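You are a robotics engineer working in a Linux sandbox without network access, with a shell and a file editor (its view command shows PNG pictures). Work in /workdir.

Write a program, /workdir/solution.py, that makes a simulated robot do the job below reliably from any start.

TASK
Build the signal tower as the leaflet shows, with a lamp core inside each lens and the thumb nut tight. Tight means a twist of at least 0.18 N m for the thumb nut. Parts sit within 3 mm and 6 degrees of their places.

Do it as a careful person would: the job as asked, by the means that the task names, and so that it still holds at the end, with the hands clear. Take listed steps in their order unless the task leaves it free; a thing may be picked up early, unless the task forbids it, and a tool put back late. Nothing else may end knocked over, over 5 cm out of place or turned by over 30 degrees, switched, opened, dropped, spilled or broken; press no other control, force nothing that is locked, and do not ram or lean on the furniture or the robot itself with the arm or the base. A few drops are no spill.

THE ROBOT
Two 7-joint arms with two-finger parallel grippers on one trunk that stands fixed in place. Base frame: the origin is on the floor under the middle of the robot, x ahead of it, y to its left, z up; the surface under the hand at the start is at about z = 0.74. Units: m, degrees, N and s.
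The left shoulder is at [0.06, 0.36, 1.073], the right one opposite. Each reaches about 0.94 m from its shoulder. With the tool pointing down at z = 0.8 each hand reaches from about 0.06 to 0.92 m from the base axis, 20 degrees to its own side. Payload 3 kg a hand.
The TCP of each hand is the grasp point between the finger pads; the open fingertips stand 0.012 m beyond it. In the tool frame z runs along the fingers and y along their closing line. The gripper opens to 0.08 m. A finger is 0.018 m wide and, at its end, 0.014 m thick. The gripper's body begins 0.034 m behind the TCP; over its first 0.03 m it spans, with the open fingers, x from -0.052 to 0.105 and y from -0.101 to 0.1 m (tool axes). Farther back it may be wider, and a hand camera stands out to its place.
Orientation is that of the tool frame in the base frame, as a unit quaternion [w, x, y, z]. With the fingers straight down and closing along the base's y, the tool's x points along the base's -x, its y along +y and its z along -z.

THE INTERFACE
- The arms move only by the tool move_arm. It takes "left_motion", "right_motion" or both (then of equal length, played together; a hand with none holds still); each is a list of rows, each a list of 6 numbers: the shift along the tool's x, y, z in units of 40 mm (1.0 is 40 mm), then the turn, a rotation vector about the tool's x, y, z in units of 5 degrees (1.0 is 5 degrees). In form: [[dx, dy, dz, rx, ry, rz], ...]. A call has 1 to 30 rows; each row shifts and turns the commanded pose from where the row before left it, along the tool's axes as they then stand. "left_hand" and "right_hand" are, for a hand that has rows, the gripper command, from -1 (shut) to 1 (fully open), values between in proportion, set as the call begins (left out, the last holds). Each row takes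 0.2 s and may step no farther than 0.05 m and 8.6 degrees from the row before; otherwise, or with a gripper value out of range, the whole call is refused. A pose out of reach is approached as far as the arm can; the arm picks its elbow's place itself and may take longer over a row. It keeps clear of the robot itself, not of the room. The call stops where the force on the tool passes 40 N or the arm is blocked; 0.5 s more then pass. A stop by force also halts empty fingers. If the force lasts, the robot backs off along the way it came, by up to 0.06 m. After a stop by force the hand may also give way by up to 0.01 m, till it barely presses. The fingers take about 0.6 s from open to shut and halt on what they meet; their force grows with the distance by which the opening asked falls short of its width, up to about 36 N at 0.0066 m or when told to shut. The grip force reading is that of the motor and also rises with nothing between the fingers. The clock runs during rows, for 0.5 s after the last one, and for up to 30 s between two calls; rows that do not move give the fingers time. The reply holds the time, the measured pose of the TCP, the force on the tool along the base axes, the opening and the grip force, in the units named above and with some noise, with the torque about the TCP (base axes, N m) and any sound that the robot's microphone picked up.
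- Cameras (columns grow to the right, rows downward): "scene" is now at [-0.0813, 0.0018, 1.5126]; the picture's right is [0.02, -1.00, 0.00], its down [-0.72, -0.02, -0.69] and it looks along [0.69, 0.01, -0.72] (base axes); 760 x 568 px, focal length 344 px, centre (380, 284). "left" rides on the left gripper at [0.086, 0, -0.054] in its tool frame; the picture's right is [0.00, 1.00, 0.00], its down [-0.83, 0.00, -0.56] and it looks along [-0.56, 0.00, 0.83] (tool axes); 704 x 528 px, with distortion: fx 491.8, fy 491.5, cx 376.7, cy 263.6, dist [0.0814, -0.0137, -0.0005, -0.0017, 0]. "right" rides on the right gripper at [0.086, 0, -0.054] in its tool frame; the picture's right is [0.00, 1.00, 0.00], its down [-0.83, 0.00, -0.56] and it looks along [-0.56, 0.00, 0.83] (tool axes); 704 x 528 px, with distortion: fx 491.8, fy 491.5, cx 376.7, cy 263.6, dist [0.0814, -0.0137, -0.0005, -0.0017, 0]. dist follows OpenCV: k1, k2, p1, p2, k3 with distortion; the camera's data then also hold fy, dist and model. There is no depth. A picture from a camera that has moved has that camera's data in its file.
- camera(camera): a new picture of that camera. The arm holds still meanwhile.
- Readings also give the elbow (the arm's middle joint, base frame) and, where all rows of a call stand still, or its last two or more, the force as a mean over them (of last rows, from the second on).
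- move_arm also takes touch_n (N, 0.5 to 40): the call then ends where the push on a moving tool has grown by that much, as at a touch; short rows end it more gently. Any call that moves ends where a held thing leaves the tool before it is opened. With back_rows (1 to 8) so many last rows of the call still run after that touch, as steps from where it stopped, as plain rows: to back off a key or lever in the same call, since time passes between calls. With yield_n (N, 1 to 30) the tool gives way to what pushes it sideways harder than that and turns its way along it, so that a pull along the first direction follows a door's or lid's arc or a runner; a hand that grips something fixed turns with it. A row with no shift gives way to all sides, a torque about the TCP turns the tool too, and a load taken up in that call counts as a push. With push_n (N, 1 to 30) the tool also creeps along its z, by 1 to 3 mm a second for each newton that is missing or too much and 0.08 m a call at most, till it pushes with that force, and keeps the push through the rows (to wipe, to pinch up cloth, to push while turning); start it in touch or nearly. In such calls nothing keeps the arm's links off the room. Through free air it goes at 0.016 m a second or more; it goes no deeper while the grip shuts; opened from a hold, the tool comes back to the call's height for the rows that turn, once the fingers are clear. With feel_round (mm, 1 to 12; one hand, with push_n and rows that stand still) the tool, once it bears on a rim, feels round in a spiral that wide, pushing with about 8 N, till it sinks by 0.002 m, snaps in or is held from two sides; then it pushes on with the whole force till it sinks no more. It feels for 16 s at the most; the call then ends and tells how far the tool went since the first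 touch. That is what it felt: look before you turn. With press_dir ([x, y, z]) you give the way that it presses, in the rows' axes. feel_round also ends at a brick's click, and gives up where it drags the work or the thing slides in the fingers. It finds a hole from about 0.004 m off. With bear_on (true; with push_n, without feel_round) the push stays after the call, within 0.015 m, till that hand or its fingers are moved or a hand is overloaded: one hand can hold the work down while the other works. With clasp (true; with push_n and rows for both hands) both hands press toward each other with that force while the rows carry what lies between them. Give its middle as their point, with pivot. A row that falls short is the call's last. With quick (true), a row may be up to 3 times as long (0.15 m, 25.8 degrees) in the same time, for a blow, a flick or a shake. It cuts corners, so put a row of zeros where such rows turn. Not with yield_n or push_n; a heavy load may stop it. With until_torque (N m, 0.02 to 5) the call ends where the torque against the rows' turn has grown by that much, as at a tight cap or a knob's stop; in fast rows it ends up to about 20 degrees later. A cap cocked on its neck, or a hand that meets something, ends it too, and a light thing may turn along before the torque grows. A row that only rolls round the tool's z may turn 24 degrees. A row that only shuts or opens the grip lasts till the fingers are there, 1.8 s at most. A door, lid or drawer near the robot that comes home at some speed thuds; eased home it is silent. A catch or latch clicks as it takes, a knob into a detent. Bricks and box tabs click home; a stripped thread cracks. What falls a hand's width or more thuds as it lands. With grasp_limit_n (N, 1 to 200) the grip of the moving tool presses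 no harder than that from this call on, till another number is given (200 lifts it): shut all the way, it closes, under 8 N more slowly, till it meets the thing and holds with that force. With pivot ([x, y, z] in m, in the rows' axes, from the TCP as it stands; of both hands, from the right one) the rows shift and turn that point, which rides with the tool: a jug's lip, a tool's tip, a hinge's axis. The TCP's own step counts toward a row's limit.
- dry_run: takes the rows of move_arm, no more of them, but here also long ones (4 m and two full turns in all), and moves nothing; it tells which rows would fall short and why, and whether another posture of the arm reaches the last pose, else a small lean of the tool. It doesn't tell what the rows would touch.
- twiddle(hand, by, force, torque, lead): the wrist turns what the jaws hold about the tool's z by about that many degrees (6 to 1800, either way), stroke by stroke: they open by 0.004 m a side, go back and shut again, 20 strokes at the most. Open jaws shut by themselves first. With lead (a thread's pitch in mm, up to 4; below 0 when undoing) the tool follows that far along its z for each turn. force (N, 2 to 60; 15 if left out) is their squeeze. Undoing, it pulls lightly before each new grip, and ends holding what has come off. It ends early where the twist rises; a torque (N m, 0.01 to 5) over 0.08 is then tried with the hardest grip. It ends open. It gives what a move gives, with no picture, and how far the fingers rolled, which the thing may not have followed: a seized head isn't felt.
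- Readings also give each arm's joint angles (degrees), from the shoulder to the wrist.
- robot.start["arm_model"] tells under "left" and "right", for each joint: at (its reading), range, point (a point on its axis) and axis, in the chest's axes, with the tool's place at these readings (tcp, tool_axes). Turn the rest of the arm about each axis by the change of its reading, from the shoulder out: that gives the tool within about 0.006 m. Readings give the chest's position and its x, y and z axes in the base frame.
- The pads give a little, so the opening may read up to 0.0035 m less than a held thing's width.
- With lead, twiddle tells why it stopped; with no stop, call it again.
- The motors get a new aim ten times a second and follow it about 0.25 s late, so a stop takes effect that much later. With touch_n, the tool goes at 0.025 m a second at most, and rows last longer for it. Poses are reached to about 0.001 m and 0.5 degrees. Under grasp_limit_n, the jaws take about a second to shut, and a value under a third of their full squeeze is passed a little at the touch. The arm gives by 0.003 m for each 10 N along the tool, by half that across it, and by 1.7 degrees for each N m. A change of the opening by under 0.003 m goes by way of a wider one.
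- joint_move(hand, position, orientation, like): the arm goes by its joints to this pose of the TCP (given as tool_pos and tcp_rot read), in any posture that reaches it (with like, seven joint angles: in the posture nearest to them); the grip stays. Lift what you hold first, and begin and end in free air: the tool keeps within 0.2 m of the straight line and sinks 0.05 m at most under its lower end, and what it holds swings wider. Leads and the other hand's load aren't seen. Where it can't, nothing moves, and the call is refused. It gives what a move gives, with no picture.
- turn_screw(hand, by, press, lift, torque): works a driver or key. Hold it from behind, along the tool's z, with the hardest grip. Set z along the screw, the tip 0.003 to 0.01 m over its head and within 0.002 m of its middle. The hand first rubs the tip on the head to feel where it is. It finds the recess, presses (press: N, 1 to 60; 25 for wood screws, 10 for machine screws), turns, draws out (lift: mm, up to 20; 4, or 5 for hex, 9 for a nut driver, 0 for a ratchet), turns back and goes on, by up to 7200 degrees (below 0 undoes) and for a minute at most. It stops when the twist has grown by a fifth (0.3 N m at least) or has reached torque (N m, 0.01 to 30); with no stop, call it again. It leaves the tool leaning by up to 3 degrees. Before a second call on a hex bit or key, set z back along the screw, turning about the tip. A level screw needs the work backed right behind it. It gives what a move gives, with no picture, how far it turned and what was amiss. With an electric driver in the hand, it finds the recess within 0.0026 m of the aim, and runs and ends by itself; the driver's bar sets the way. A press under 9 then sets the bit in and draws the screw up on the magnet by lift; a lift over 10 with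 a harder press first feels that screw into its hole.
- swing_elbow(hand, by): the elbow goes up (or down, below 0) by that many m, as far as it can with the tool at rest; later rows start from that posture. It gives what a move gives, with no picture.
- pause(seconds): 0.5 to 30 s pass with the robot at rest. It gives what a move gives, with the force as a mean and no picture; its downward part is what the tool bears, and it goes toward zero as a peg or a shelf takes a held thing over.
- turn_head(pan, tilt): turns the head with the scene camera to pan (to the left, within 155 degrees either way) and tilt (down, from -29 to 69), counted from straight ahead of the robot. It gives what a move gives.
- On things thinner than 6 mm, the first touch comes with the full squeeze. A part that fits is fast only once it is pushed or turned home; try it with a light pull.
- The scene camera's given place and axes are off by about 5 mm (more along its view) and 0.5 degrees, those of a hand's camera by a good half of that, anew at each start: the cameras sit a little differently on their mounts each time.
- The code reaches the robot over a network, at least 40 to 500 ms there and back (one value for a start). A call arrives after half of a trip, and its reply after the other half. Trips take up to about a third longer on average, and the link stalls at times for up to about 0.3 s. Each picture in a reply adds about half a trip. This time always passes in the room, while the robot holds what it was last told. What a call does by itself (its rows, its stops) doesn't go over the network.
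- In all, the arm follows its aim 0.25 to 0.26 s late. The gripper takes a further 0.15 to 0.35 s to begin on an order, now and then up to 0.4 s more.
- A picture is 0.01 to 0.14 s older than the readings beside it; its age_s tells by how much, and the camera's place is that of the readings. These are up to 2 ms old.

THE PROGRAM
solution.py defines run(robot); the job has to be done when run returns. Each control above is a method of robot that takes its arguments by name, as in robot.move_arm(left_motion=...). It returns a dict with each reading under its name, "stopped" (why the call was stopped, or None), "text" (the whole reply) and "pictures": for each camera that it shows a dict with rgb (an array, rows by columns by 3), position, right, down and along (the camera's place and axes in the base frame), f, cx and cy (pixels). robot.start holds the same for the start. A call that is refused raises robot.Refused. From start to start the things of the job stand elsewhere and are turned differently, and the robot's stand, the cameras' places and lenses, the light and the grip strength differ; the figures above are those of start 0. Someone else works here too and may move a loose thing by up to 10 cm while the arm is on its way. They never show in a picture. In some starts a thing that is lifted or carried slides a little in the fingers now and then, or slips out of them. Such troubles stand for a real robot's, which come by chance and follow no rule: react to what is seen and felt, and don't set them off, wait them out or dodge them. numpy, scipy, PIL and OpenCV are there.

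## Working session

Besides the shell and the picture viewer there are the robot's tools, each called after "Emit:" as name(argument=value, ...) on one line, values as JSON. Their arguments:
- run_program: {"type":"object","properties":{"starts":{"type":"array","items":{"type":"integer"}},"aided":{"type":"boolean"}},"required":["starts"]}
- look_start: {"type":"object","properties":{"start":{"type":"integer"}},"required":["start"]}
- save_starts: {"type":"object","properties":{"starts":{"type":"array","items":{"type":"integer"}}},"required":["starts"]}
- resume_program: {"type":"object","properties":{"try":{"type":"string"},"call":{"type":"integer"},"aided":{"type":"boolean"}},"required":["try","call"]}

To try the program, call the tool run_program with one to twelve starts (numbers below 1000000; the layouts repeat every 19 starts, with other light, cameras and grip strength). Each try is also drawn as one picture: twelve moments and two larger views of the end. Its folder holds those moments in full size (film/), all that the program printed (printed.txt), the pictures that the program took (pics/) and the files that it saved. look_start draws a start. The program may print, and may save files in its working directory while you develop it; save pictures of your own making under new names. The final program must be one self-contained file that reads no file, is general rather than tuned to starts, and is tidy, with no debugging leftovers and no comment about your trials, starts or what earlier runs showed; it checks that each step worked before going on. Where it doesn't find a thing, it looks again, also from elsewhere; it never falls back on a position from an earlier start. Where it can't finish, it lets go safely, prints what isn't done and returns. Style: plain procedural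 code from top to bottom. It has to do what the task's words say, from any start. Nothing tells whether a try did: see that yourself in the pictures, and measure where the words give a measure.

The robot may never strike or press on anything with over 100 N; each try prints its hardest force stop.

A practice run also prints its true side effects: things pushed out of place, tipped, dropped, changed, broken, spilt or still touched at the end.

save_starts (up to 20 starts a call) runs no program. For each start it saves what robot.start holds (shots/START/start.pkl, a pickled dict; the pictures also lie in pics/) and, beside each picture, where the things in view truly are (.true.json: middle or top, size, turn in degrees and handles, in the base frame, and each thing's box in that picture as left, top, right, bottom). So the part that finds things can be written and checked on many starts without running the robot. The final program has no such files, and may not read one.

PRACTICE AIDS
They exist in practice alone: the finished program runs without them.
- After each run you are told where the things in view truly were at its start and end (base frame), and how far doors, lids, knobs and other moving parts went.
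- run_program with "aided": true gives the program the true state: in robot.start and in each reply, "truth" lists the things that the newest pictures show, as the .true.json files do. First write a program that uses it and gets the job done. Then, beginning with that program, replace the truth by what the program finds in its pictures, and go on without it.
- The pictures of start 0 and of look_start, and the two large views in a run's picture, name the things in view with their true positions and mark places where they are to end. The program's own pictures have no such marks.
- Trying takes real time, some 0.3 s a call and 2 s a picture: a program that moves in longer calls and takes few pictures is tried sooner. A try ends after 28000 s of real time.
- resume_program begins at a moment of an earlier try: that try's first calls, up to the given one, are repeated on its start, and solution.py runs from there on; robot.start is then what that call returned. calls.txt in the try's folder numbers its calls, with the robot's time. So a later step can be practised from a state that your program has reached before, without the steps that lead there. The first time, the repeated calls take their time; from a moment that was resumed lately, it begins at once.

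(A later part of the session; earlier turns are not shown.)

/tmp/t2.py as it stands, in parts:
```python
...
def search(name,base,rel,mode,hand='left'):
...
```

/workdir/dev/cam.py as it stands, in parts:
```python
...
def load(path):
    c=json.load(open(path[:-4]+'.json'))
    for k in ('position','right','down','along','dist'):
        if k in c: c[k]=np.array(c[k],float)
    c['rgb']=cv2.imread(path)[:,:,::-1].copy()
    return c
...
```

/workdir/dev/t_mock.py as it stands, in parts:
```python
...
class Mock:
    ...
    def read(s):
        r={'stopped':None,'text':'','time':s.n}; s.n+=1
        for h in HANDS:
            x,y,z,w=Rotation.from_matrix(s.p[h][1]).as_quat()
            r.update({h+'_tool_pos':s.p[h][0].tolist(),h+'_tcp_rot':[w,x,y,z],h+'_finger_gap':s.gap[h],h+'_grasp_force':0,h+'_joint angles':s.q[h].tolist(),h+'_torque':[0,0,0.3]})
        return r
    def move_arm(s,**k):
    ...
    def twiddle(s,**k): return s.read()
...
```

Emit:
resume_program(try="028_start3009", call=472, aided=true)

```text
start 3009: the program ran to its end; ended at 920 s after 0 calls; force stops 5, the hardest at 58 N; side effects: none; picture: runs/034_start3009/film.png
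truly, at the start (base frame, m): lamp core middle [0.727, 0.027, 0.752], turned 32.0 degrees; green lens middle [0.497, -0.11, 0.755], turned 109.0 degrees; divider disc middle [0.607, -0.166, 0.747], turned 119.0 degrees; lamp core middle [0.499, 0.339, 0.752], turned -130.0 degrees; orange lens middle [0.501, 0.091, 0.755], turned 109.0 degrees; divider disc middle [0.607, 0.298, 0.747], turned 119.0 degrees; lamp core middle [0.684, 0.208, 0.752], turned -18.0 degrees; red lens middle [0.614, -0.283, 0.755], turned 8.0 degrees; buzzer middle [0.614, -0.049, 0.752], turned 31.0 degrees; top cover middle [0.606, 0.164, 0.747], turned -168.0 degrees; thumb nut middle [0.707, -0.177, 0.748], turned 99.0 degrees; leaflet middle [0.849, 0.133, 0.883], turned -93.0 degrees; black plug middle [0.683, 0.467, 0.747], turned -90.0 degrees; black lead middle [0.571, 0.494, 0.743]
truly, at the end (base frame, m): lamp core middle [0.648, 0.074, 0.813], turned 110.0 degrees; green lens middle [0.649, 0.075, 0.79], turned -41.0 degrees; divider disc middle [0.594, -0.15, 0.747], turned 75.0 degrees; lamp core middle [0.488, 0.331, 0.752], turned -132.0 degrees; orange lens middle [0.656, 0.066, 0.82], turned 115.0 degrees; divider disc middle [0.597, 0.286, 0.747], turned 117.0 degrees; lamp core middle [0.647, 0.075, 0.79], turned -40.0 degrees; red lens middle [0.644, 0.082, 0.846], turned 142.0 degrees; buzzer middle [0.624, -0.103, 0.752], turned 84.0 degrees; top cover middle [0.606, 0.164, 0.747], turned -168.0 degrees; thumb nut middle [0.707, -0.177, 0.748], turned 99.0 degrees; black lead middle [0.571, 0.494, 0.743]
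time: 920.3
left_tool_pos: [0.3098, 0.2514, 0.9682]
left_tcp_rot: [0.129, 0.018, 0.987, 0.097]
left_contact_force: [-0.9, 0.2, -0.3]
left_torque: [0.0, 0.0, 0.01]
left_finger_gap: 0.0675
left_grasp_force: 0.0
left_joint angles: [-20.8, -98.2, 73.7, 173.8, 67.9, 82.6, -17.1]
left_elbow: [-0.2044, 0.173, 1.0493]
right_tool_pos: [0.4681, 0.2321, 1.1059]
right_tcp_rot: [-0.131, 0.705, 0.688, 0.114]
right_contact_force: [-0.4, 0.6, -0.1]
right_torque: [0.03, -0.04, 0.0]
right_finger_gap: 0.0426
right_grasp_force: 0.1
right_joint angles: [0.8, 83.1, 108.6, 84.5, -82.6, 89.1, -180.9]
right_elbow: [0.3701, -0.2755, 1.1349]
right joints allow a turn about the tool's z of: [300.0, -20.0]
chest position: [0.0001, -0.0001, 1.0732]
chest axes: [[1.0, 0.0, 0.0], [0.0, 1.0, 0.0], [0.0, 0.0, 1.0]]
head pan, tilt: [-2.7, 47.5]
stops so far: 5, the hardest at 58 N
```

```bash
cd /workdir; cp /tmp/sol_028_final.py solution.py; md5sum solution.py
```

```text
3bc5aa8f419180c78d2f517338ffceac  solution.py
```

```bash
cd /workdir; cat > dev/p_lib.py <<'EOF'
import numpy as np
class P: pass
def setup(robot):
    s = robot.start
    P.robot = robot
    P.hand = min(("left", "right"), key=lambda h: s[h + "_tool_pos"][2])
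    P.last, P.total = None, 0.0
    print(P.hand, s[P.hand + "_tool_pos"], [l for l in s["text"].split("\n") if "allow" in l])
def state():
    r = P.robot.camera(camera=P.hand)
    P.truth = r.get("truth", [])
    t = [t for t in P.truth if t["name"] == "thumb nut"][0]
    if P.last is not None:
        P.total -= (t["yaw"] - P.last + 180) % 360 - 180
    else:
        print(t)
    P.last = t["yaw"]
    c = [t["yaw"] for t in P.truth if t["name"] == "top cover"]
    P.cover = c[0] if c else 0
    return P.total, round(t.get("middle", t.get("pos"))[2] * 1000, 2)
def roll(d, n=1, **o):
    return P.robot.move_arm(**{P.hand + "_motion": [[0, 0, 0, 0, 0, d / 5]] * n}, **o)
def grip(v, f=200):
    return P.robot.move_arm(grasp_limit_n=f, **{P.hand + "_motion": [[0.0] * 6], P.hand + "_hand": v})
def shift(x, y, z):
    return P.robot.move_arm(**{P.hand + "_motion": [[x / 40, y / 40, z / 40, 0, 0, 0], [0.0] * 6]})
def stroke(step, n, back_first=False):
    if back_first: roll(-step * n / 4, 4)
    g = grip(-1)
    out = []
    for k in range(n):
        r = roll(step)
        a, z = state()
        out.append("%d/%g:%.2f" % (a, z - 920, r[P.hand + "_torque"][2]))
    grip(0.08)
    if not back_first: roll(-step * n / 4, 4)
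    print("g%.0f c%d" % (g[P.hand + "_grasp_force"], P.cover), " ".join(out))
    return z
EOF
cat dev/p_lib.py - > solution.py <<'EOF'
def run(robot):
    setup(robot)
    a, z0 = state()
    for k in range(7):
        z = stroke(-15, 4, True)
        if z != z0: break
    for k in range(int(-P.total / 55) + 2):
        stroke(3, 20)
EOF
```

```text
(no output)
```

Emit:
resume_program(try="028_start3002", call=396, aided=true)

```text
start 3002: the program crashed; ended at 867 s after 1 calls; force stops 0; side effects: none; picture: runs/035_start3002/film.png
truly, at the start (base frame, m): lamp core middle [0.744, -0.081, 0.752], turned -97.0 degrees; green lens middle [0.742, -0.179, 0.755], turned -166.0 degrees; divider disc middle [0.516, -0.022, 0.747], turned 69.0 degrees; lamp core middle [0.683, 0.151, 0.752], turned -84.0 degrees; orange lens middle [0.6, 0.247, 0.755], turned 71.0 degrees; divider disc middle [0.608, 0.356, 0.747], turned 28.0 degrees; lamp core middle [0.7, -0.115, 0.752], turned 169.0 degrees; red lens middle [0.563, 0.131, 0.755], turned -158.0 degrees; buzzer middle [0.567, -0.239, 0.752], turned -88.0 degrees; top cover middle [0.742, 0.351, 0.747], turned -153.0 degrees; thumb nut middle [0.749, 0.004, 0.748], turned 0.0 degrees; leaflet middle [0.869, 0.075, 0.883], turned -90.0 degrees; grey t-shirt middle [0.515, -0.542, 0.75]
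truly, at the end (base frame, m): green lens middle [0.648, 0.076, 0.79], turned -106.0 degrees; divider disc middle [0.648, 0.075, 0.809], turned 142.0 degrees; lamp core middle [0.648, 0.075, 0.866], turned -72.0 degrees; orange lens middle [0.648, 0.075, 0.828], turned -180.0 degrees; divider disc middle [0.648, 0.075, 0.847], turned -31.0 degrees; lamp core middle [0.7, -0.115, 0.752], turned 169.0 degrees; red lens middle [0.563, 0.131, 0.755], turned -158.0 degrees; buzzer middle [0.567, -0.239, 0.752], turned -88.0 degrees; top cover middle [0.742, 0.351, 0.747], turned -153.0 degrees; thumb nut middle [0.648, 0.075, 0.924], turned 80.0 degrees; leaflet middle [0.869, 0.075, 0.883], turned -90.0 degrees; black lead middle [0.571, 0.494, 0.743]; white lead middle [0.571, 0.602, 0.743]; black plug middle [0.683, 0.467, 0.747], turned -90.0 degrees
right [0.6462, 0.0757, 0.9323] ["right joints allow a turn about the tool's z of: [150.0, -210.0]"]
{'name': 'thumb nut', 'centre': [0.648, 0.075, 0.924], 'size': [0.026, 0.026, 0.016], 'yaw': 80.0, 'tilt': 0, 'foot_top_z': [0.916, 0.932]}
Traceback (most recent call last):
  File "solution.py", line 41, in run
    a, z0 = state()
            ~~~~~^^
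  File "solution.py", line 20, in state
    return P.total, round(t.get("middle", t.get("pos"))[2] * 1000, 2)
                          ~~~~~~~~~~~~~~~~~~~~~~~~~~~~~^^^
TypeError: 'NoneType' object is not subscriptable
```

```bash
cd /workdir; cat dev/p_lib.py - > solution.py <<'EOF'
def run(robot):
    setup(robot)
    a, z = state()
    for k in range(12):
        if z <= 925.5: break
        by = max(170, (z - 926.5) * 360)
        r = robot.twiddle(hand=P.hand, by=by, force=15, torque=0.18, lead=1)
        a, z = state()
        print("twiddle", by, r["stopped"], z, r[P.hand + "_tool_pos"], [l for l in r["text"].split("\n") if "allow" in l])
    P.total = 0
    room = [l for l in r["text"].split("\n") if "allow" in l]
    if room and eval(room[0].split(":")[1])[0] < 100: roll(-20, 5)
    for k in range(14):
        before = P.total
        stroke(5 if z > 924.5 else 3, 12 if z > 924.5 else 20)
        z = state()[1]
        if P.total - before < 6: break
EOF
```

```text
(no output)
```

Emit:
resume_program(try="028_start3007", call=273, aided=true)

```text
start 3007: the program crashed; ended at 691 s after 1 calls; force stops 0; side effects: none; picture: runs/036_start3007/film.png
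truly, at the start (base frame, m): lamp core middle [0.611, -0.039, 0.752], turned -33.0 degrees; green lens middle [0.69, -0.055, 0.755], turned -58.0 degrees; divider disc middle [0.524, -0.178, 0.747], turned 27.0 degrees; lamp core middle [0.729, 0.046, 0.752], turned -65.0 degrees; orange lens middle [0.521, 0.232, 0.755], turned -13.0 degrees; divider disc middle [0.522, 0.065, 0.747], turned 61.0 degrees; lamp core middle [0.709, 0.184, 0.752], turned -116.0 degrees; red lens middle [0.612, -0.262, 0.755], turned -39.0 degrees; buzzer middle [0.638, -0.146, 0.752], turned -88.0 degrees; top cover middle [0.874, 0.285, 0.747], turned -106.0 degrees; thumb nut middle [0.68, 0.117, 0.748], turned 69.0 degrees; leaflet middle [0.869, 0.025, 0.883], turned -90.0 degrees
truly, at the end (base frame, m): green lens middle [0.648, 0.025, 0.79], turned -38.0 degrees; divider disc middle [0.648, 0.025, 0.847], turned 57.0 degrees; orange lens middle [0.648, 0.025, 0.828], turned 137.0 degrees; divider disc middle [0.648, 0.025, 0.809], turned 40.0 degrees; red lens middle [0.648, 0.025, 0.865], turned 141.0 degrees; buzzer middle [0.649, 0.025, 0.89], turned -59.0 degrees; top cover middle [0.647, 0.025, 0.909], turned 134.0 degrees; thumb nut middle [0.648, 0.025, 0.93], turned 110.0 degrees; leaflet middle [0.87, 0.023, 0.883], turned -90.0 degrees; grey t-shirt middle [0.515, -0.592, 0.75]; black plug middle [0.683, 0.417, 0.747], turned -90.0 degrees
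left [0.6471, 0.0261, 0.9435] ["left joints allow a turn about the tool's z of: [200.0, -160.0]"]
{'name': 'thumb nut', 'centre': [0.648, 0.025, 0.93], 'size': [0.026, 0.026, 0.016], 'yaw': 110.0, 'tilt': 0, 'foot_top_z': [0.922, 0.938]}
Traceback (most recent call last):
  File "solution.py", line 41, in run
    a, z = state()
           ~~~~~^^
  File "solution.py", line 20, in state
    return P.total, round(t.get("middle", t.get("pos"))[2] * 1000, 2)
                          ~~~~~~~~~~~~~~~~~~~~~~~~~~~~~^^^
TypeError: 'NoneType' object is not subscriptable
```

```bash
cd /workdir; cp /tmp/sol_028_final.py solution.py; cat runs/035_*/printed.txt runs/036_*/printed.txt
```

```text
right [0.6462, 0.0757, 0.9323] ["right joints allow a turn about the tool's z of: [150.0, -210.0]"]
{'name': 'thumb nut', 'centre': [0.648, 0.075, 0.924], 'size': [0.026, 0.026, 0.016], 'yaw': 80.0, 'tilt': 0, 'foot_top_z': [0.916, 0.932]}
Traceback (most recent call last):
  File "solution.py", line 41, in run
    a, z0 = state()
            ~~~~~^^
  File "solution.py", line 20, in state
    return P.total, round(t.get("middle", t.get("pos"))[2] * 1000, 2)
                          ~~~~~~~~~~~~~~~~~~~~~~~~~~~~~^^^
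TypeError: 'NoneType' object is not subscriptable
left [0.6471, 0.0261, 0.9435] ["left joints allow a turn about the tool's z of: [200.0, -160.0]"]
{'name': 'thumb nut', 'centre': [0.648, 0.025, 0.93], 'size': [0.026, 0.026, 0.016], 'yaw': 110.0, 'tilt': 0, 'foot_top_z': [0.922, 0.938]}
Traceback (most recent call last):
  File "solution.py", line 41, in run
    a, z = state()
           ~~~~~^^
  File "solution.py", line 20, in state
    return P.total, round(t.get("middle", t.get("pos"))[2] * 1000, 2)
                          ~~~~~~~~~~~~~~~~~~~~~~~~~~~~~^^^
TypeError: 'NoneType' object is not subscriptable
```

```bash
cd /workdir; sed -i 's/t.get("middle", t.get("pos"))/t["centre"]/' dev/p_lib.py
cat > dev/p_A.py <<'EOF'
def run(robot):
    setup(robot)
    a, z0 = state()
    for k in range(7):
        z = stroke(-15, 4, True)
        if z != z0: break
    for k in range(int(-P.total / 55) + 2):
        stroke(3, 20)
EOF
cat > dev/p_B.py <<'EOF'
def run(robot):
    setup(robot)
    a, z = state()
    for k in range(12):
        if z <= 925.5: break
        by = max(170, (z - 926.5) * 360)
        r = robot.twiddle(hand=P.hand, by=by, force=15, torque=0.18, lead=1)
        a, z = state()
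        print("twiddle", by, r["stopped"], z, r[P.hand + "_tool_pos"], [l for l in r["text"].split("\n") if "allow" in l])
    P.total = 0
    room = [l for l in r["text"].split("\n") if "allow" in l]
    if room and eval(room[0].split(":")[1])[0] < 100: roll(-20, 5)
    for k in range(14):
        before = P.total
        stroke(5 if z > 924.5 else 3, 12 if z > 924.5 else 20)
        z = state()[1]
        if P.total - before < 6: break
EOF
cat dev/p_lib.py dev/p_A.py > solution.py
```

```text
(no output)
```

Emit:
resume_program(try="028_start3002", call=396, aided=true)

```text
start 3002: the program ran to its end; ended at 947 s after 98 calls; force stops 0; side effects: none; picture: runs/037_start3002/film.png
truly, at the start (base frame, m): lamp core middle [0.744, -0.081, 0.752], turned -97.0 degrees; green lens middle [0.742, -0.179, 0.755], turned -166.0 degrees; divider disc middle [0.516, -0.022, 0.747], turned 69.0 degrees; lamp core middle [0.683, 0.151, 0.752], turned -84.0 degrees; orange lens middle [0.6, 0.247, 0.755], turned 71.0 degrees; divider disc middle [0.608, 0.356, 0.747], turned 28.0 degrees; lamp core middle [0.7, -0.115, 0.752], turned 169.0 degrees; red lens middle [0.563, 0.131, 0.755], turned -158.0 degrees; buzzer middle [0.567, -0.239, 0.752], turned -88.0 degrees; top cover middle [0.742, 0.351, 0.747], turned -153.0 degrees; thumb nut middle [0.749, 0.004, 0.748], turned 0.0 degrees; leaflet middle [0.869, 0.075, 0.883], turned -90.0 degrees; grey t-shirt middle [0.515, -0.542, 0.75]
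truly, at the end (base frame, m): green lens middle [0.648, 0.076, 0.79], turned -106.0 degrees; divider disc middle [0.648, 0.075, 0.809], turned 142.0 degrees; lamp core middle [0.648, 0.075, 0.866], turned -72.0 degrees; orange lens middle [0.648, 0.075, 0.828], turned -180.0 degrees; divider disc middle [0.648, 0.075, 0.847], turned -31.0 degrees; lamp core middle [0.7, -0.115, 0.752], turned 169.0 degrees; red lens middle [0.563, 0.131, 0.755], turned -158.0 degrees; buzzer middle [0.567, -0.239, 0.752], turned -88.0 degrees; top cover middle [0.742, 0.351, 0.747], turned -153.0 degrees; thumb nut middle [0.648, 0.075, 0.924], turned 80.0 degrees; leaflet middle [0.869, 0.075, 0.883], turned -90.0 degrees; black lead middle [0.571, 0.494, 0.743]; white lead middle [0.571, 0.602, 0.743]; black plug middle [0.683, 0.467, 0.747], turned -90.0 degrees
right [0.6462, 0.0757, 0.9323] ["right joints allow a turn about the tool's z of: [150.0, -210.0]"]
{'name': 'thumb nut', 'centre': [0.648, 0.075, 0.924], 'size': [0.026, 0.026, 0.016], 'yaw': 80.0, 'tilt': 0, 'foot_top_z': [0.916, 0.932]}
g20 c-153 -5/4:-0.16 -20/4:-0.12 -35/5:-0.02 -51/5:-0.04
g20 c-153 -48/5:0.02 -44/5:-0.01 -42/5:-0.01 -39/5:-0.06 -36/5:-0.01 -33/5:0.00 -30/5:0.01 -27/5:-0.02 -24/5:0.04 -22/4:0.10 -19/4:0.11 -17/4:0.10 -14/4:0.14 -11/4:0.16 -9/4:0.20 -6/4:0.18 -4/4:0.24 -1/4:0.24 0/4:0.20 0/4:0.15
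g20 c-153 0/4:0.11 0/4:0.15 0/4:0.05 0/4:0.05 0/4:0.05 0/4:0.00 0/4:0.11 0/4:0.29 0/4:0.20 0/4:0.13 0/4:0.19 0/4:0.12 0/4:0.06 0/4:0.06 0/4:0.07 0/4:0.02 0/4:0.11 0/4:0.21 0/4:0.16 0/4:0.15
```

```bash
cd /workdir; cat dev/p_lib.py dev/p_B.py > solution.py
```

```text
(no output)
```

Emit:
resume_program(try="028_start3007", call=273, aided=true)

```text
start 3007: the program ran to its end; ended at 1103 s after 257 calls; force stops 0; side effects: none; picture: runs/038_start3007/film.png
truly, at the start (base frame, m): lamp core middle [0.611, -0.039, 0.752], turned -33.0 degrees; green lens middle [0.69, -0.055, 0.755], turned -58.0 degrees; divider disc middle [0.524, -0.178, 0.747], turned 27.0 degrees; lamp core middle [0.729, 0.046, 0.752], turned -65.0 degrees; orange lens middle [0.521, 0.232, 0.755], turned -13.0 degrees; divider disc middle [0.522, 0.065, 0.747], turned 61.0 degrees; lamp core middle [0.709, 0.184, 0.752], turned -116.0 degrees; red lens middle [0.612, -0.262, 0.755], turned -39.0 degrees; buzzer middle [0.638, -0.146, 0.752], turned -88.0 degrees; top cover middle [0.874, 0.285, 0.747], turned -106.0 degrees; thumb nut middle [0.68, 0.117, 0.748], turned 69.0 degrees; leaflet middle [0.869, 0.025, 0.883], turned -90.0 degrees
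truly, at the end (base frame, m): green lens middle [0.648, 0.025, 0.79], turned -38.0 degrees; divider disc middle [0.648, 0.025, 0.847], turned 49.0 degrees; orange lens middle [0.648, 0.025, 0.828], turned 133.0 degrees; divider disc middle [0.648, 0.025, 0.809], turned 40.0 degrees; red lens middle [0.648, 0.025, 0.865], turned 129.0 degrees; buzzer middle [0.648, 0.025, 0.89], turned -75.0 degrees; top cover middle [0.647, 0.025, 0.909], turned 118.0 degrees; thumb nut middle [0.648, 0.025, 0.924], turned 9.0 degrees; leaflet middle [0.87, 0.023, 0.883], turned -90.0 degrees; grey t-shirt middle [0.515, -0.592, 0.75]; black plug middle [0.683, 0.417, 0.747], turned -90.0 degrees
left [0.6471, 0.0261, 0.9435] ["left joints allow a turn about the tool's z of: [200.0, -160.0]"]
{'name': 'thumb nut', 'centre': [0.648, 0.025, 0.93], 'size': [0.026, 0.026, 0.016], 'yaw': 110.0, 'tilt': 0, 'foot_top_z': [0.922, 0.938]}
twiddle 1260.0 None 927.0 [0.6479, 0.025, 0.9415] []
twiddle 180.0 None 927.0 [0.6478, 0.0255, 0.9414] []
twiddle 180.0 None 926.0 [0.648, 0.0252, 0.9414] []
twiddle 170 None 926.0 [0.6478, 0.0257, 0.9411] []
twiddle 170 None 926.0 [0.6483, 0.0249, 0.94] []
twiddle 170 None 925.0 [0.6475, 0.0257, 0.9395] []
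g22 c134 4/5:-0.05 10/5:0.01 15/5:-0.02 20/5:0.00 24/5:-0.02 29/5:-0.02 35/5:-0.02 39/5:0.05 44/5:0.01 49/5:0.00 53/5:-0.02 53/5:-0.04
g22 c134 57/5:-0.01 62/5:0.01 67/5:0.01 72/5:0.03 77/5:-0.02 82/5:-0.05 87/5:-0.04 92/5:0.02 97/5:0.00 102/5:0.01 107/5:-0.05 112/5:0.03
g22 c134 117/5:-0.04 122/5:0.01 127/5:-0.01 132/5:0.00 137/5:-0.04 142/5:-0.02 147/5:-0.01 152/5:-0.02 157/5:0.01 162/5:-0.03 167/5:0.01 172/5:-0.01
g22 c133 177/5:-0.02 182/5:-0.01 187/5:-0.04 192/5:-0.03 197/5:0.02 202/5:0.02 207/4:0.03 212/4:0.09 217/4:0.11 222/4:0.14 227/4:0.09 231/4:0.11
g22 c127 234/4:0.09 237/4:0.08 240/4:0.10 243/4:0.07 245/4:0.14 248/4:0.11 251/4:0.03 254/4:0.13 257/4:0.08 260/4:0.09 263/4:0.15 266/4:0.11 269/4:0.11 272/4:0.11 275/4:0.13 278/4:0.10 281/4:0.11 284/4:0.06 286/4:0.14 289/4:0.13
g22 c121 292/4:0.15 295/4:0.12 298/4:0.14 301/4:0.17 304/4:0.14 307/4:0.20 310/4:0.13 313/4:0.14 316/4:0.10 316/4:0.12 317/4:0.08 317/4:0.14 317/4:0.11 318/4:0.08 318/4:0.09 318/4:0.08 318/4:-0.05 318/4:0.16 318/4:0.12 319/4:0.13
g22 c118 319/4:0.17 320/4:0.19 320/4:0.13 321/4:0.13 321/4:0.05 321/4:0.04 321/4:0.07 321/4:0.02 321/4:0.07 321/4:0.10 322/4:0.21 322/4:0.25 323/4:0.17 323/4:0.11 324/4:0.13 324/4:0.09 324/4:0.11 324/4:0.02 324/4:-0.01 324/4:0.08
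```

```bash
cd /workdir; cp /tmp/sol_028_final.py solution.py; head -c 1500 runs/038_*/printed.txt
```

```text
left [0.6471, 0.0261, 0.9435] ["left joints allow a turn about the tool's z of: [200.0, -160.0]"]
{'name': 'thumb nut', 'centre': [0.648, 0.025, 0.93], 'size': [0.026, 0.026, 0.016], 'yaw': 110.0, 'tilt': 0, 'foot_top_z': [0.922, 0.938]}
twiddle 1260.0 None 927.0 [0.6479, 0.025, 0.9415] []
twiddle 180.0 None 927.0 [0.6478, 0.0255, 0.9414] []
twiddle 180.0 None 926.0 [0.648, 0.0252, 0.9414] []
twiddle 170 None 926.0 [0.6478, 0.0257, 0.9411] []
twiddle 170 None 926.0 [0.6483, 0.0249, 0.94] []
twiddle 170 None 925.0 [0.6475, 0.0257, 0.9395] []
g22 c134 4/5:-0.05 10/5:0.01 15/5:-0.02 20/5:0.00 24/5:-0.02 29/5:-0.02 35/5:-0.02 39/5:0.05 44/5:0.01 49/5:0.00 53/5:-0.02 53/5:-0.04
g22 c134 57/5:-0.01 62/5:0.01 67/5:0.01 72/5:0.03 77/5:-0.02 82/5:-0.05 87/5:-0.04 92/5:0.02 97/5:0.00 102/5:0.01 107/5:-0.05 112/5:0.03
g22 c134 117/5:-0.04 122/5:0.01 127/5:-0.01 132/5:0.00 137/5:-0.04 142/5:-0.02 147/5:-0.01 152/5:-0.02 157/5:0.01 162/5:-0.03 167/5:0.01 172/5:-0.01
g22 c133 177/5:-0.02 182/5:-0.01 187/5:-0.04 192/5:-0.03 197/5:0.02 202/5:0.02 207/4:0.03 212/4:0.09 217/4:0.11 222/4:0.14 227/4:0.09 231/4:0.11
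g22 c127 234/4:0.09 237/4:0.08 240/4:0.10 243/4:0.07 245/4:0.14 248/4:0.11 251/4:0.03 254/4:0.13 257/4:0.08 260/4:0.09 263/4:0.15 266/4:0.11 269/4:0.11 272/4:0.11 275/4:0.13 278/4:0.10 281/4:0.11 284/4:0.06 286/4:0.14 289/4:0.13
g22 c121 292/4:0.15 295/4:0.12 298/4:0.14 301/4:0.17 304/4:0.14 307/4:0.20 310/4:0.13 313/4:0.14 316/4:0.10 316/4:0.12 317/4:0.08 317/4:0.14 317/4:0.11 318/4:
```

```bash
cd /workdir; cat > dev/p_C.py <<'EOF'
def show(label, r):
    a, z = state()
    print(label, "a", a, "z", z, "F", r[P.hand + "_contact_force"][2], "T", r[P.hand + "_torque"][2], "tcp", r[P.hand + "_tool_pos"][2], r["stopped"] or "")
def run(robot):
    setup(robot)
    state()
    show("grip", grip(-1))
    for k in range(3):
        show("pull", shift(0, 0, -1.3))
    for k in range(5):
        show("turn", P.robot.move_arm(**{P.hand + "_motion": [[0, 0, -0.5 / 40, 0, 0, 1]]}))
    show("open", grip(0.08))
    shift(0, 0, 6.4)
    show("grip", grip(-1))
    for k in range(12):
        show("undo", roll(-5))
    for k in range(3):
        show("push", shift(0, 0, 1.3))
    for k in range(3):
        show("turn", P.robot.move_arm(**{P.hand + "_motion": [[0, 0, 0.3 / 40, 0, 0, 0.6]]}))
    show("open", grip(0.08))
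EOF
cat dev/p_lib.py dev/p_C.py > solution.py
```

```text
(no output)
```

Emit:
resume_program(try="028_start3002", call=396, aided=true)

```text
start 3002: the program ran to its end; ended at 918 s after 62 calls; force stops 0; side effects: none; picture: runs/039_start3002/film.png
truly, at the start (base frame, m): lamp core middle [0.744, -0.081, 0.752], turned -97.0 degrees; green lens middle [0.742, -0.179, 0.755], turned -166.0 degrees; divider disc middle [0.516, -0.022, 0.747], turned 69.0 degrees; lamp core middle [0.683, 0.151, 0.752], turned -84.0 degrees; orange lens middle [0.6, 0.247, 0.755], turned 71.0 degrees; divider disc middle [0.608, 0.356, 0.747], turned 28.0 degrees; lamp core middle [0.7, -0.115, 0.752], turned 169.0 degrees; red lens middle [0.563, 0.131, 0.755], turned -158.0 degrees; buzzer middle [0.567, -0.239, 0.752], turned -88.0 degrees; top cover middle [0.742, 0.351, 0.747], turned -153.0 degrees; thumb nut middle [0.749, 0.004, 0.748], turned 0.0 degrees; leaflet middle [0.869, 0.075, 0.883], turned -90.0 degrees; grey t-shirt middle [0.515, -0.542, 0.75]
truly, at the end (base frame, m): green lens middle [0.648, 0.076, 0.79], turned -106.0 degrees; divider disc middle [0.648, 0.075, 0.809], turned 142.0 degrees; lamp core middle [0.648, 0.075, 0.866], turned -72.0 degrees; orange lens middle [0.648, 0.075, 0.828], turned -180.0 degrees; divider disc middle [0.648, 0.075, 0.847], turned -31.0 degrees; lamp core middle [0.7, -0.115, 0.752], turned 169.0 degrees; red lens middle [0.563, 0.131, 0.755], turned -158.0 degrees; buzzer middle [0.567, -0.239, 0.752], turned -88.0 degrees; top cover middle [0.742, 0.351, 0.747], turned -153.0 degrees; thumb nut middle [0.648, 0.075, 0.925], turned 127.0 degrees; leaflet middle [0.869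, 0.075, 0.883], turned -90.0 degrees; black lead middle [0.571, 0.494, 0.743]; white lead middle [0.571, 0.602, 0.743]; black plug middle [0.683, 0.467, 0.747], turned -90.0 degrees
right [0.6462, 0.0757, 0.9323] ["right joints allow a turn about the tool's z of: [150.0, -210.0]"]
{'name': 'thumb nut', 'centre': [0.648, 0.075, 0.924], 'size': [0.026, 0.026, 0.016], 'yaw': 80.0, 'tilt': 0, 'foot_top_z': [0.916, 0.932]}
grip a 0.0 z 924.0 F -0.5 T 0.05 tcp 0.9323 
pull a 0.0 z 924.0 F -1.7 T 0.02 tcp 0.9323 
pull a 0.0 z 924.0 F -5.8 T 0.08 tcp 0.9323 
pull a 0.0 z 924.0 F -7.5 T 0.08 tcp 0.9324 
turn a 0.0 z 924.0 F -3.8 T 0.11 tcp 0.9332 
turn a 0.0 z 924.0 F -7.2 T 0.05 tcp 0.9338 
turn a 0.0 z 924.0 F -6.7 T -0.02 tcp 0.9347 
turn a 0.0 z 924.0 F -7.2 T 0.02 tcp 0.9352 
turn a 0.0 z 924.0 F -7.5 T 0.22 tcp 0.936 
open a 0.0 z 924.0 F 0.5 T 0.0 tcp 0.9361 
grip a 0.0 z 924.0 F -0.2 T 0.05 tcp 0.9319 
undo a -1.0 z 924.0 F 1.4 T -0.2 tcp 0.932 
undo a -5.0 z 924.0 F -0.6 T -0.2 tcp 0.932 
undo a -10.0 z 924.0 F 0.2 T -0.17 tcp 0.932 
undo a -15.0 z 924.0 F 0.2 T -0.16 tcp 0.932 
undo a -20.0 z 924.0 F 1.0 T -0.1 tcp 0.932 
undo a -25.0 z 925.0 F -0.2 T -0.06 tcp 0.9321 
undo a -30.0 z 925.0 F 0.2 T -0.06 tcp 0.9321 
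undo a -35.0 z 925.0 F -0.1 T -0.04 tcp 0.9321 
undo a -40.0 z 925.0 F 0.7 T 0.01 tcp 0.9321 
undo a -45.0 z 925.0 F 0.2 T 0.0 tcp 0.9321 
undo a -51.0 z 925.0 F 0.5 T -0.01 tcp 0.9321 
undo a -56.0 z 925.0 F 0.6 T -0.03 tcp 0.9321 
push a -56.0 z 925.0 F 1.3 T -0.03 tcp 0.9321 
push a -56.0 z 925.0 F 2.7 T -0.05 tcp 0.9321 
push a -56.0 z 925.0 F 6.3 T -0.02 tcp 0.9321 
turn a -53.0 z 925.0 F 6.9 T 0.01 tcp 0.932 
turn a -50.0 z 925.0 F 4.5 T 0.02 tcp 0.932 
turn a -47.0 z 925.0 F 5.3 T 0.03 tcp 0.9319 
open a -47.0 z 925.0 F -0.3 T 0.01 tcp 0.932
```

```bash
cd /workdir; cp /tmp/sol_028_final.py solution.py
```

```text
(no output)
```

View /workdir/runs/022_start42/film.png

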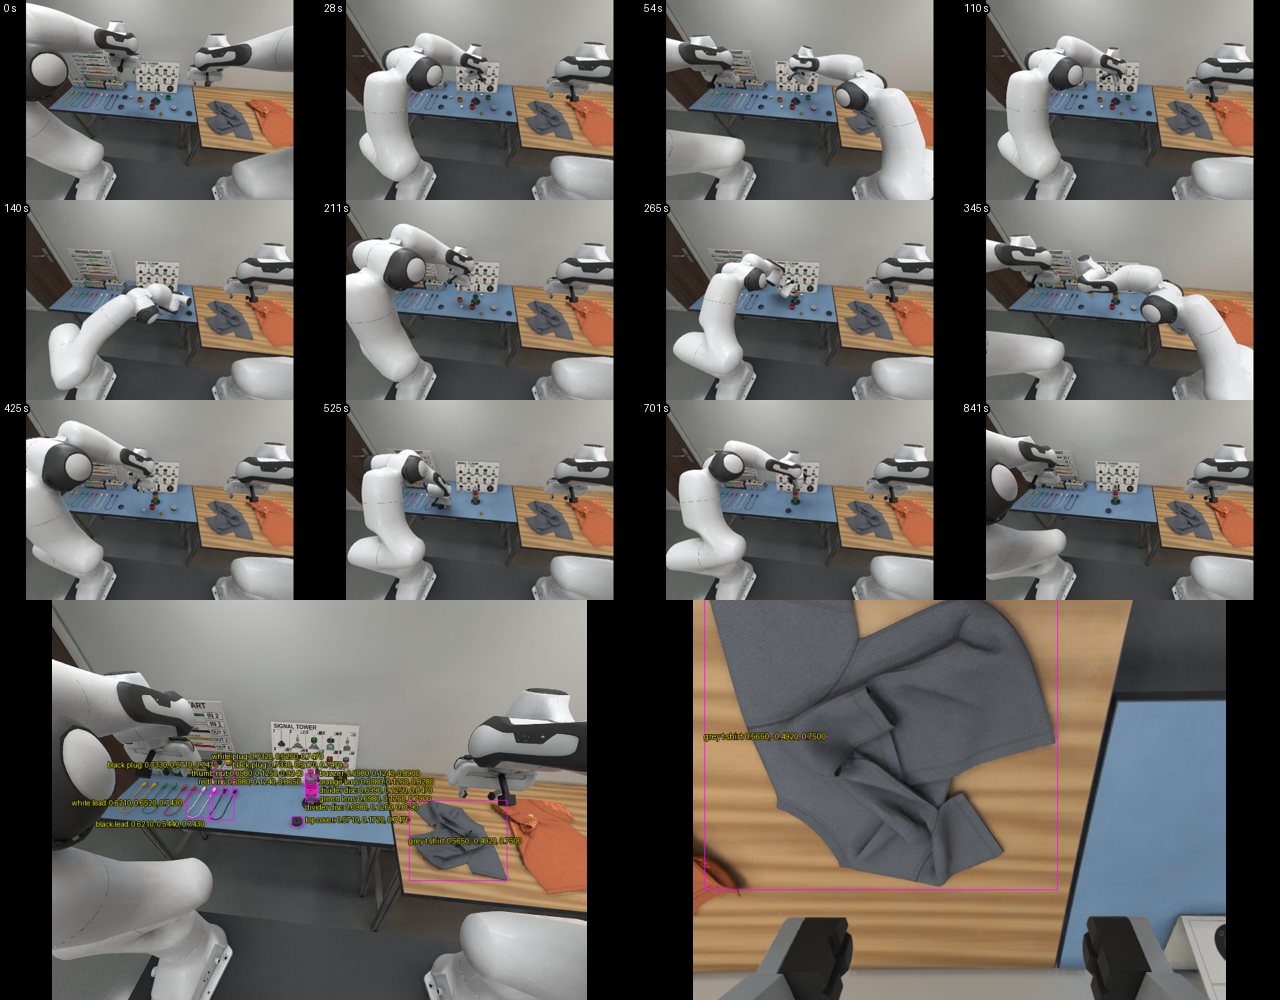

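```bash
cd /workdir; ls runs | tr '\n' ' '; echo; ls shots | tr '\n' ' '; echo; python - <<'EOF'
import pickle,glob,re,numpy as np
L=pickle.load(open('dev/layouts.pkl','rb'))
print(type(L), list(L)[:3] if isinstance(L,dict) else len(L))
x=L[0]; print(type(x)); print(str(x)[:700])
EOF
grep -h "PLAN DIVIDER" runs/023_start50/printed.txt | cut -c1-250; grep -c . runs/022_start42/printed.txt; grep "=====\|^Step" runs/022_start42/printed.txt
```

```text
002_start0 003_start0 004_start0 006_start0 007_start0 008_start0 009_start1 009_start2 009_start3 009_start5 010_start5 011_start10 011_start11 011_start12 011_start13 011_start14 011_start15 011_start18 011_start4 011_start6 011_start7 011_start8 011_start9 012_start14 013_start14 014_start14 015_start5 016_start14 016_start22 016_start23 016_start24 016_start25 016_start28 016_start29 016_start30 016_start31 016_start34 016_start35 016_start36 017_start0 017_start1 017_start13 017_start2 017_start8 018_start1 018_start18 018_start2 018_start7 018_start8 019_start1 019_start18 019_start2 019_start7 019_start8 020_start38 020_start39 020_start40 020_start41 020_start42 020_start43 020_start44 020_start45 020_start46 020_start47 020_start48 020_start49 021_start14 021_start40 021_start42 021_start43 021_start44 021_start49 022_start42 023_start14 023_start42 023_start50 023_start51 023_start52 023_start53 023_start54 023_start55 023_start56 023_start57 023_start58 023_start59 024_start1001 024_start1002 024_start1003 024_start1004 024_start1005 024_start1006 024_start1007 024_start1008 024_start1009 024_start1010 024_start1011 024_start1012 025_start2001 025_start2002 025_start2003 025_start2004 025_start2005 025_start2006 025_start2007 025_start2008 025_start2009 025_start2010 025_start2011 025_start2012 026_start2001 026_start2008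 026_start2013 026_start2014 026_start2015 026_start2016 026_start2017 026_start2018 026_start2019 026_start2020 026_start2027 026_start2039 027_start14 027_start2018 027_start42 027_start55 027_start57 028_start3001 028_start3002 028_start3003 028_start3004 028_start3005 028_start3006 028_start3007 028_start3008 028_start3009 028_start3010 028_start3011 028_start3012 029_start3007 030_start3007 031_start3007 032_start3002 033_start3004 034_start3009 035_start3002 036_start3007 037_start3002 038_start3007 039_start3002 
0 1 10 11 12 13 14 15 16 17 18 19 2 20 21 22 23 24 25 26 27 28 29 3 30 31 32 33 34 35 36 37 38 4 5 6 7 8 9 
<class 'dict'> [0, 1, 2]
<class 'tuple'>
((0.65, 0.075), [('lamp core', [0.744, -0.081]), ('green lens', [0.742, -0.179]), ('divider disc', [0.516, -0.022]), ('lamp core', [0.683, 0.151]), ('orange lens', [0.6, 0.247]), ('divider disc', [0.608, 0.356]), ('lamp core', [0.7, -0.115]), ('red lens', [0.563, 0.131]), ('buzzer', [0.567, -0.239]), ('top cover', [0.742, 0.351]), ('thumb nut', [0.749, 0.004])])
 198.9 PLAN DIVIDER DISC cost=55.474 hand=left name=divider disc pose=0 heading=50 lean=0 aside=0.0 roll=0 goal heading=100 at=[0.535, -0.135, 0.74] release=False
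 330.4 PLAN DIVIDER DISC cost=303.104 hand=right name=divider disc pose=0 heading=200 lean=-10 aside=0.01 roll=0 goal heading=10 spot=[0.51, -0.029, 0.74] at=[0.743, -0.145, 0.74] release=False
 381.5 PLAN DIVIDER DISC cost=47.516 hand=right name=divider disc pose=0 heading=230 lean=15 aside=0.0 roll=0 goal heading=250 at=[0.51, -0.029, 0.74] release=False
197
===== step 10 thumb nut
```

```bash
cd /workdir; python - <<'EOF'
import pickle,glob,re,numpy as np
L=pickle.load(open('dev/layouts.pkl','rb'))
for f in sorted(glob.glob('runs/023_*/printed.txt')+glob.glob('runs/027_*/printed.txt')):
    s=int(re.search(r'start(\d+)',f).group(1)); t=open(f).read()
    things=L[s%19][1]
    out=[]
    for name,steps in (('divider disc',(2,5)),('lamp core',(0,3,6))):
        D=np.array([p for n,p in things if n==name])
        o=''
        for st in steps:
            seg=t.split('===== step %d '%st)[1].split('=====')[0]
            ats=[np.array(eval(m))[:2] for m in re.findall(r'PLAN .*name=%s.*? at=(\[.*?\])'%name,seg)]
            d=np.linalg.norm(D-ats[-1],axis=1)
            o+='ABC'[d.argmin()] if d.min()<0.01 else '?'
        out.append(o)
    print(f[5:18],out, re.findall(r'@@ (?:before wring|wring|done|before brisk|after brisk) \[(\S+?)\.0\]',t))
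EOF
for s in 14 2018 42 55; do grep "^@@" runs/027_start$s/printed.txt | grep -v refused | awk '{printf "%s%s/%s ", substr($2,1,1), $3, $7} END{print $5}' | sed 's/\.0\]//g; s/\[//g'; done
```

```text
023_start14/p ['BA', 'ABC'] ['56', '31', '12', '12', '9', '8', '8', '6', '2', '2', '0', '-1', '-1']
023_start42/p ['BA', 'BA?'] ['-121', '-166', '138', '138', '94', '58', '58', '55', '52', '52', '49', '45', '45']
023_start50/p ['B?', 'CAB'] ['-122', '-166', '142', '142', '141']
023_start51/p ['AB', 'CBA'] ['113', '68', '2', '2', '-39', '-71', '-71', '-74', '-75', '-75', '-77', '-78', '-78']
023_start52/p ['BA', 'ABC'] ['-150', '167', '106', '105', '61', '0', '0', '-1']
023_start53/p ['BA', '??C'] ['2', '-43', '-109', '-109', '-143', '159', '159', '156', '154', '154', '153', '150', '148', '148']
023_start54/p ['AB', 'BCA'] ['116', '97', '65', '65', '63', '63', '63', '61', '59', '59']
023_start55/p ['?B', 'B?C'] ['111', '91', '68', '68', '67', '65', '65', '63', '62', '62', '61', '60', '60']
w51/0.02 w25/0.02 w21/0.01 w16/0.02 d13/-0.01 g13/0.02 l10/0.2 g10/-0.04 q7/0.21 g7/-0.06 m6/-0.01 g6/-0.01 s4/0.06 g4/-0.05 l1/-0.14 g1/0.02 q1/-0.09 g1/-0.02 m0/0.1 g0/-0.01 s-1/0.07 g-1/0.01 l-3/0.03 g-3/0.03 q-7/-0.11 g-7/0.02 m-8/0.11 g-8/0.02 s-9/0.14 u-9/0.0 u-9/0.0 u-9/-0.04 u-8/-0.16 u-8/-0.2 u-8/-0.18 u-7/-0.11 u-7/-0.18 u-7/-0.1 u-7/-0.11 u-6/-0.09 u-6/-0.04 u-6/-0.01 u-6/-0.03 u-6/-0.06 u-6/-0.19 u-5/-0.14 u-5/-0.16 u-5/-0.08 u-4/-0.07 u-4/-0.05 u-4/-0.06 19.9
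w-108/0.0 w139/0.02 w65/0.0 w59/0.0 w56/0.03 w54/0.0 w52/0.02 d49/0.02 g49/0.03 l46/0.1 g46/0.09 q45/0.01 g45/0.06 m43/0.16 g43/0.04 s42/0.17 g42/-0.07 l40/0.02 g40/-0.01 q39/0.17 g39/0.04 m38/0.1 g38/0.05 s37/-0.01 g37/-0.07 l36/0.04 g37/-0.05 q36/0.17 g36/-0.04 m35/-0.04 g35/-0.04 s34/0.03 u35/-0.11 u35/-0.1 u35/-0.12 u35/-0.07 u35/-0.11 u35/-0.04 u35/0.06 u35/-0.05 u36/-0.15 u36/-0.17 u37/-0.12 u37/-0.11 u38/-0.13 u38/-0.06 u38/-0.08 u38/-0.04 u38/-0.04 u38/0.05 u38/0.0 u39/-0.2 u39/-0.22 u40/-0.14 20.8
w99/-0.01 w61/-0.05 w51/0.0 d46/-0.02 g46/-0.09 l42/0.24 g42/0.06 q39/0.24 g39/-0.02 m37/-0.01 g37/-0.07 s35/0.02 g35/0.0 l33/-0.01 g33/0.0 q32/-0.05 g32/-0.07 m30/0.08 g30/0.0 s29/0.14 g29/0.03 l28/0.06 g28/-0.08 q26/0.04 g26/-0.02 m25/0.19 g25/-0.03 s23/0.14 u24/-0.01 u24/-0.07 u24/-0.06 u24/0.01 u24/-0.26 u25/-0.25 u25/-0.2 u26/-0.19 u26/-0.1 u26/-0.19 u26/-0.12 u27/-0.1 u27/-0.08 u27/-0.05 u27/-0.02 u27/-0.23 u28/-0.18 u28/-0.2 u29/-0.23 u29/-0.14 u29/-0.18 u30/-0.1 21.8
w124/-0.02 w63/-0.02 w60/-0.01 w56/0.01 d53/0.01 g53/-0.02 l52/0.27 g52/-0.07 q48/0.18 g48/-0.09 m47/0.05 g47/-0.02 s46/0.12 g46/0.05 l45/0.06 g45/-0.08 q44/-0.03 g44/0.0 m43/0.08 g43/-0.09 s42/0.04 g42/-0.09 l41/0.0 g41/-0.01 q39/-0.07 g39/0.06 m39/0.13 g39/0.06 s38/0.14 u38/0.01 u38/-0.05 u38/-0.06 u38/0.05 u38/-0.05 u39/-0.23 u39/-0.18 u39/-0.18 u40/-0.14 u40/-0.15 u40/-0.06 u40/-0.06 u40/0.0 u40/0.04 u40/-0.04 u40/-0.17 u41/-0.14 u41/-0.21 u42/-0.15 u42/-0.07 u42/-0.07 u42/-0.07 20.9Traceback (most recent call last):
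  File "<stdin>", line 14, in <module>
IndexError: string index out of range
```

```bash
cd /workdir; python - <<'EOF'
import glob,re,numpy as np
for label,test in (('weak',lambda g:g<27),('strong',lambda g:g>30)):
  for mode,sg in (('undo',1),('redo',-1)):
    D=[]
    for f in sorted(glob.glob('runs/023_*/printed.txt')+glob.glob('runs/027_*/printed.txt')):
        R=[(float(a),float(g),float(t)) for a,g,t in re.findall(r'@@ %s \[(\S+?)\] grip (\S+) T (\S+)'%mode,open(f).read())]
        if not R or not test(R[0][1]): continue
        R=np.array(R); d=sg*((np.diff(R[:,0])+180)%360-180); T=-sg*R[:,2]
        for i in range(len(d)):
            if d[max(0,i-1):i+2].max()<=1: D.append(((T[i]+T[i+1])/2,d[i]))
    D=np.array(D)
    print(label,mode,' '.join('%.2f:%.2f(%d)'%(D[m,0].mean(),D[m,1].mean(),m.sum()) for lo,hi in zip([-1,.04,.08,.12,.16,.2,.28],[.04,.08,.12,.16,.2,.28,1]) for m in [(D[:,0]>=lo)&(D[:,0]<hi)] if m.any()))
EOF
grep -h "twid" runs/026_*/printed.txt | sed 's/.*{/{/' | cut -c1-330 | head -24
```

```text
weak undo 0.01:0.02(44) 0.06:0.16(38) 0.10:0.30(46) 0.14:0.34(44) 0.18:0.42(31) 0.22:0.65(17)
weak redo 0.01:0.00(27) 0.06:0.03(36) 0.10:0.06(34) 0.14:0.17(47) 0.18:0.35(46) 0.23:0.54(24) 0.29:0.00(1)
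strong undo 0.02:0.00(3) 0.07:0.00(4) 0.10:0.20(10) 0.14:0.71(7) 0.18:0.00(3) 0.23:0.62(8)
strong redo 0.07:0.00(5) 0.10:0.00(8) 0.14:0.00(11) 0.18:0.29(7) 0.24:0.47(17) 0.33:0.59(34)
{'hand': 'right', 'by': 1800, 'force': 15, 'torque': 0.18, 'lead': 1}  ['fingers rolled: 1050.0', 'strokes: 7']
{'hand': 'right', 'by': np.float64(1277.968), 'force': 15, 'torque': 0.18, 'lead': 1}  ['fingers rolled: 1030.0', 'strokes: 7']
{'hand': 'right', 'by': 1800, 'force': 15, 'torque': 0.18, 'lead': 1}  ['fingers rolled: 1050.0', 'strokes: 7']
{'hand': 'right', 'by': np.float64(1287.306), 'force': 15, 'torque': 0.18, 'lead': 1}  ['fingers rolled: 1030.0', 'strokes: 7']
{'hand': 'right', 'by': 1800, 'force': 15, 'torque': 0.18, 'lead': 1}  ['fingers rolled: 1040.0', 'strokes: 7']
{'hand': 'right', 'by': np.float64(1190.284), 'force': 15, 'torque': 0.18, 'lead': 1}  ['fingers rolled: 1030.0', 'strokes: 7']
{'hand': 'right', 'by': 1800, 'force': 15, 'torque': 0.18, 'lead': 1}  ['fingers rolled: 1040.0', 'strokes: 7']
{'hand': 'right', 'by': np.float64(1392.613), 'force': 15, 'torque': 0.18, 'lead': 1}  ['fingers rolled: 1040.0', 'strokes: 7']
{'hand': 'right', 'by': np.float64(243.322), 'force': 15, 'torque': 0.18, 'lead': 1} STOP the twist at the wrist rose to the torque asked for ['fingers rolled: 134.0', 'strokes: 4']
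{'hand': 'left', 'by': 1800, 'force': 15, 'torque': 0.18, 'lead': 1}  ['fingers rolled: 1070.0', 'strokes: 7']
{'hand': 'left', 'by': np.float64(1228.24), 'force': 15, 'torque': 0.18, 'lead': 1}  ['fingers rolled: 1030.0', 'strokes: 7']
{'hand': 'left', 'by': np.float64(243.916), 'force': 15, 'torque': 0.18, 'lead': 1} STOP the twist at the wrist rose to the torque asked for ['fingers rolled: 61.0', 'strokes: 3']
{'hand': 'right', 'by': 1800, 'force': 15, 'torque': 0.18, 'lead': 1}  ['fingers rolled: 1070.0', 'strokes: 7']
{'hand': 'right', 'by': np.float64(1200.082), 'force': 15, 'torque': 0.18, 'lead': 1}  ['fingers rolled: 1040.0', 'strokes: 7']
{'hand': 'left', 'by': 1800, 'force': 15, 'torque': 0.18, 'lead': 1}  ['fingers rolled: 1070.0', 'strokes: 7']
{'hand': 'left', 'by': np.float64(1248.087), 'force': 15, 'torque': 0.18, 'lead': 1}  ['fingers rolled: 1030.0', 'strokes: 7']
{'hand': 'left', 'by': 1800, 'force': 15, 'torque': 0.18, 'lead': 1}  ['fingers rolled: 1060.0', 'strokes: 7']
{'hand': 'left', 'by': np.float64(1223.525), 'force': 15, 'torque': 0.18, 'lead': 1}  ['fingers rolled: 1040.0', 'strokes: 7']
{'hand': 'right', 'by': 1800, 'force': 15, 'torque': 0.18, 'lead': 1}  ['fingers rolled: 1050.0', 'strokes: 7']
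{'hand': 'right', 'by': np.float64(1247.321), 'force': 15, 'torque': 0.18, 'lead': 1}  ['fingers rolled: 1040.0', 'strokes: 7']
{'hand': 'right', 'by': np.float64(250.474), 'force': 15, 'torque': 0.18, 'lead': 1} STOP the twist at the wrist rose to the torque asked for ['fingers rolled: 134.0', 'strokes: 4']
{'hand': 'right', 'by': 1800, 'force': 15, 'torque': 0.18, 'lead': 1}  ['fingers rolled: 1050.0', 'strokes: 7']
{'hand': 'right', 'by': np.float64(1330.396), 'force': 15, 'torque': 0.18, 'lead': 1}  ['fingers rolled: 1030.0', 'strokes: 7']
{'hand': 'right', 'by': np.float64(275.51), 'force': 15, 'torque': 0.18, 'lead': 1} STOP the twist at the wrist rose to the torque asked for ['fingers rolled: 134.0', 'strokes: 4']
```

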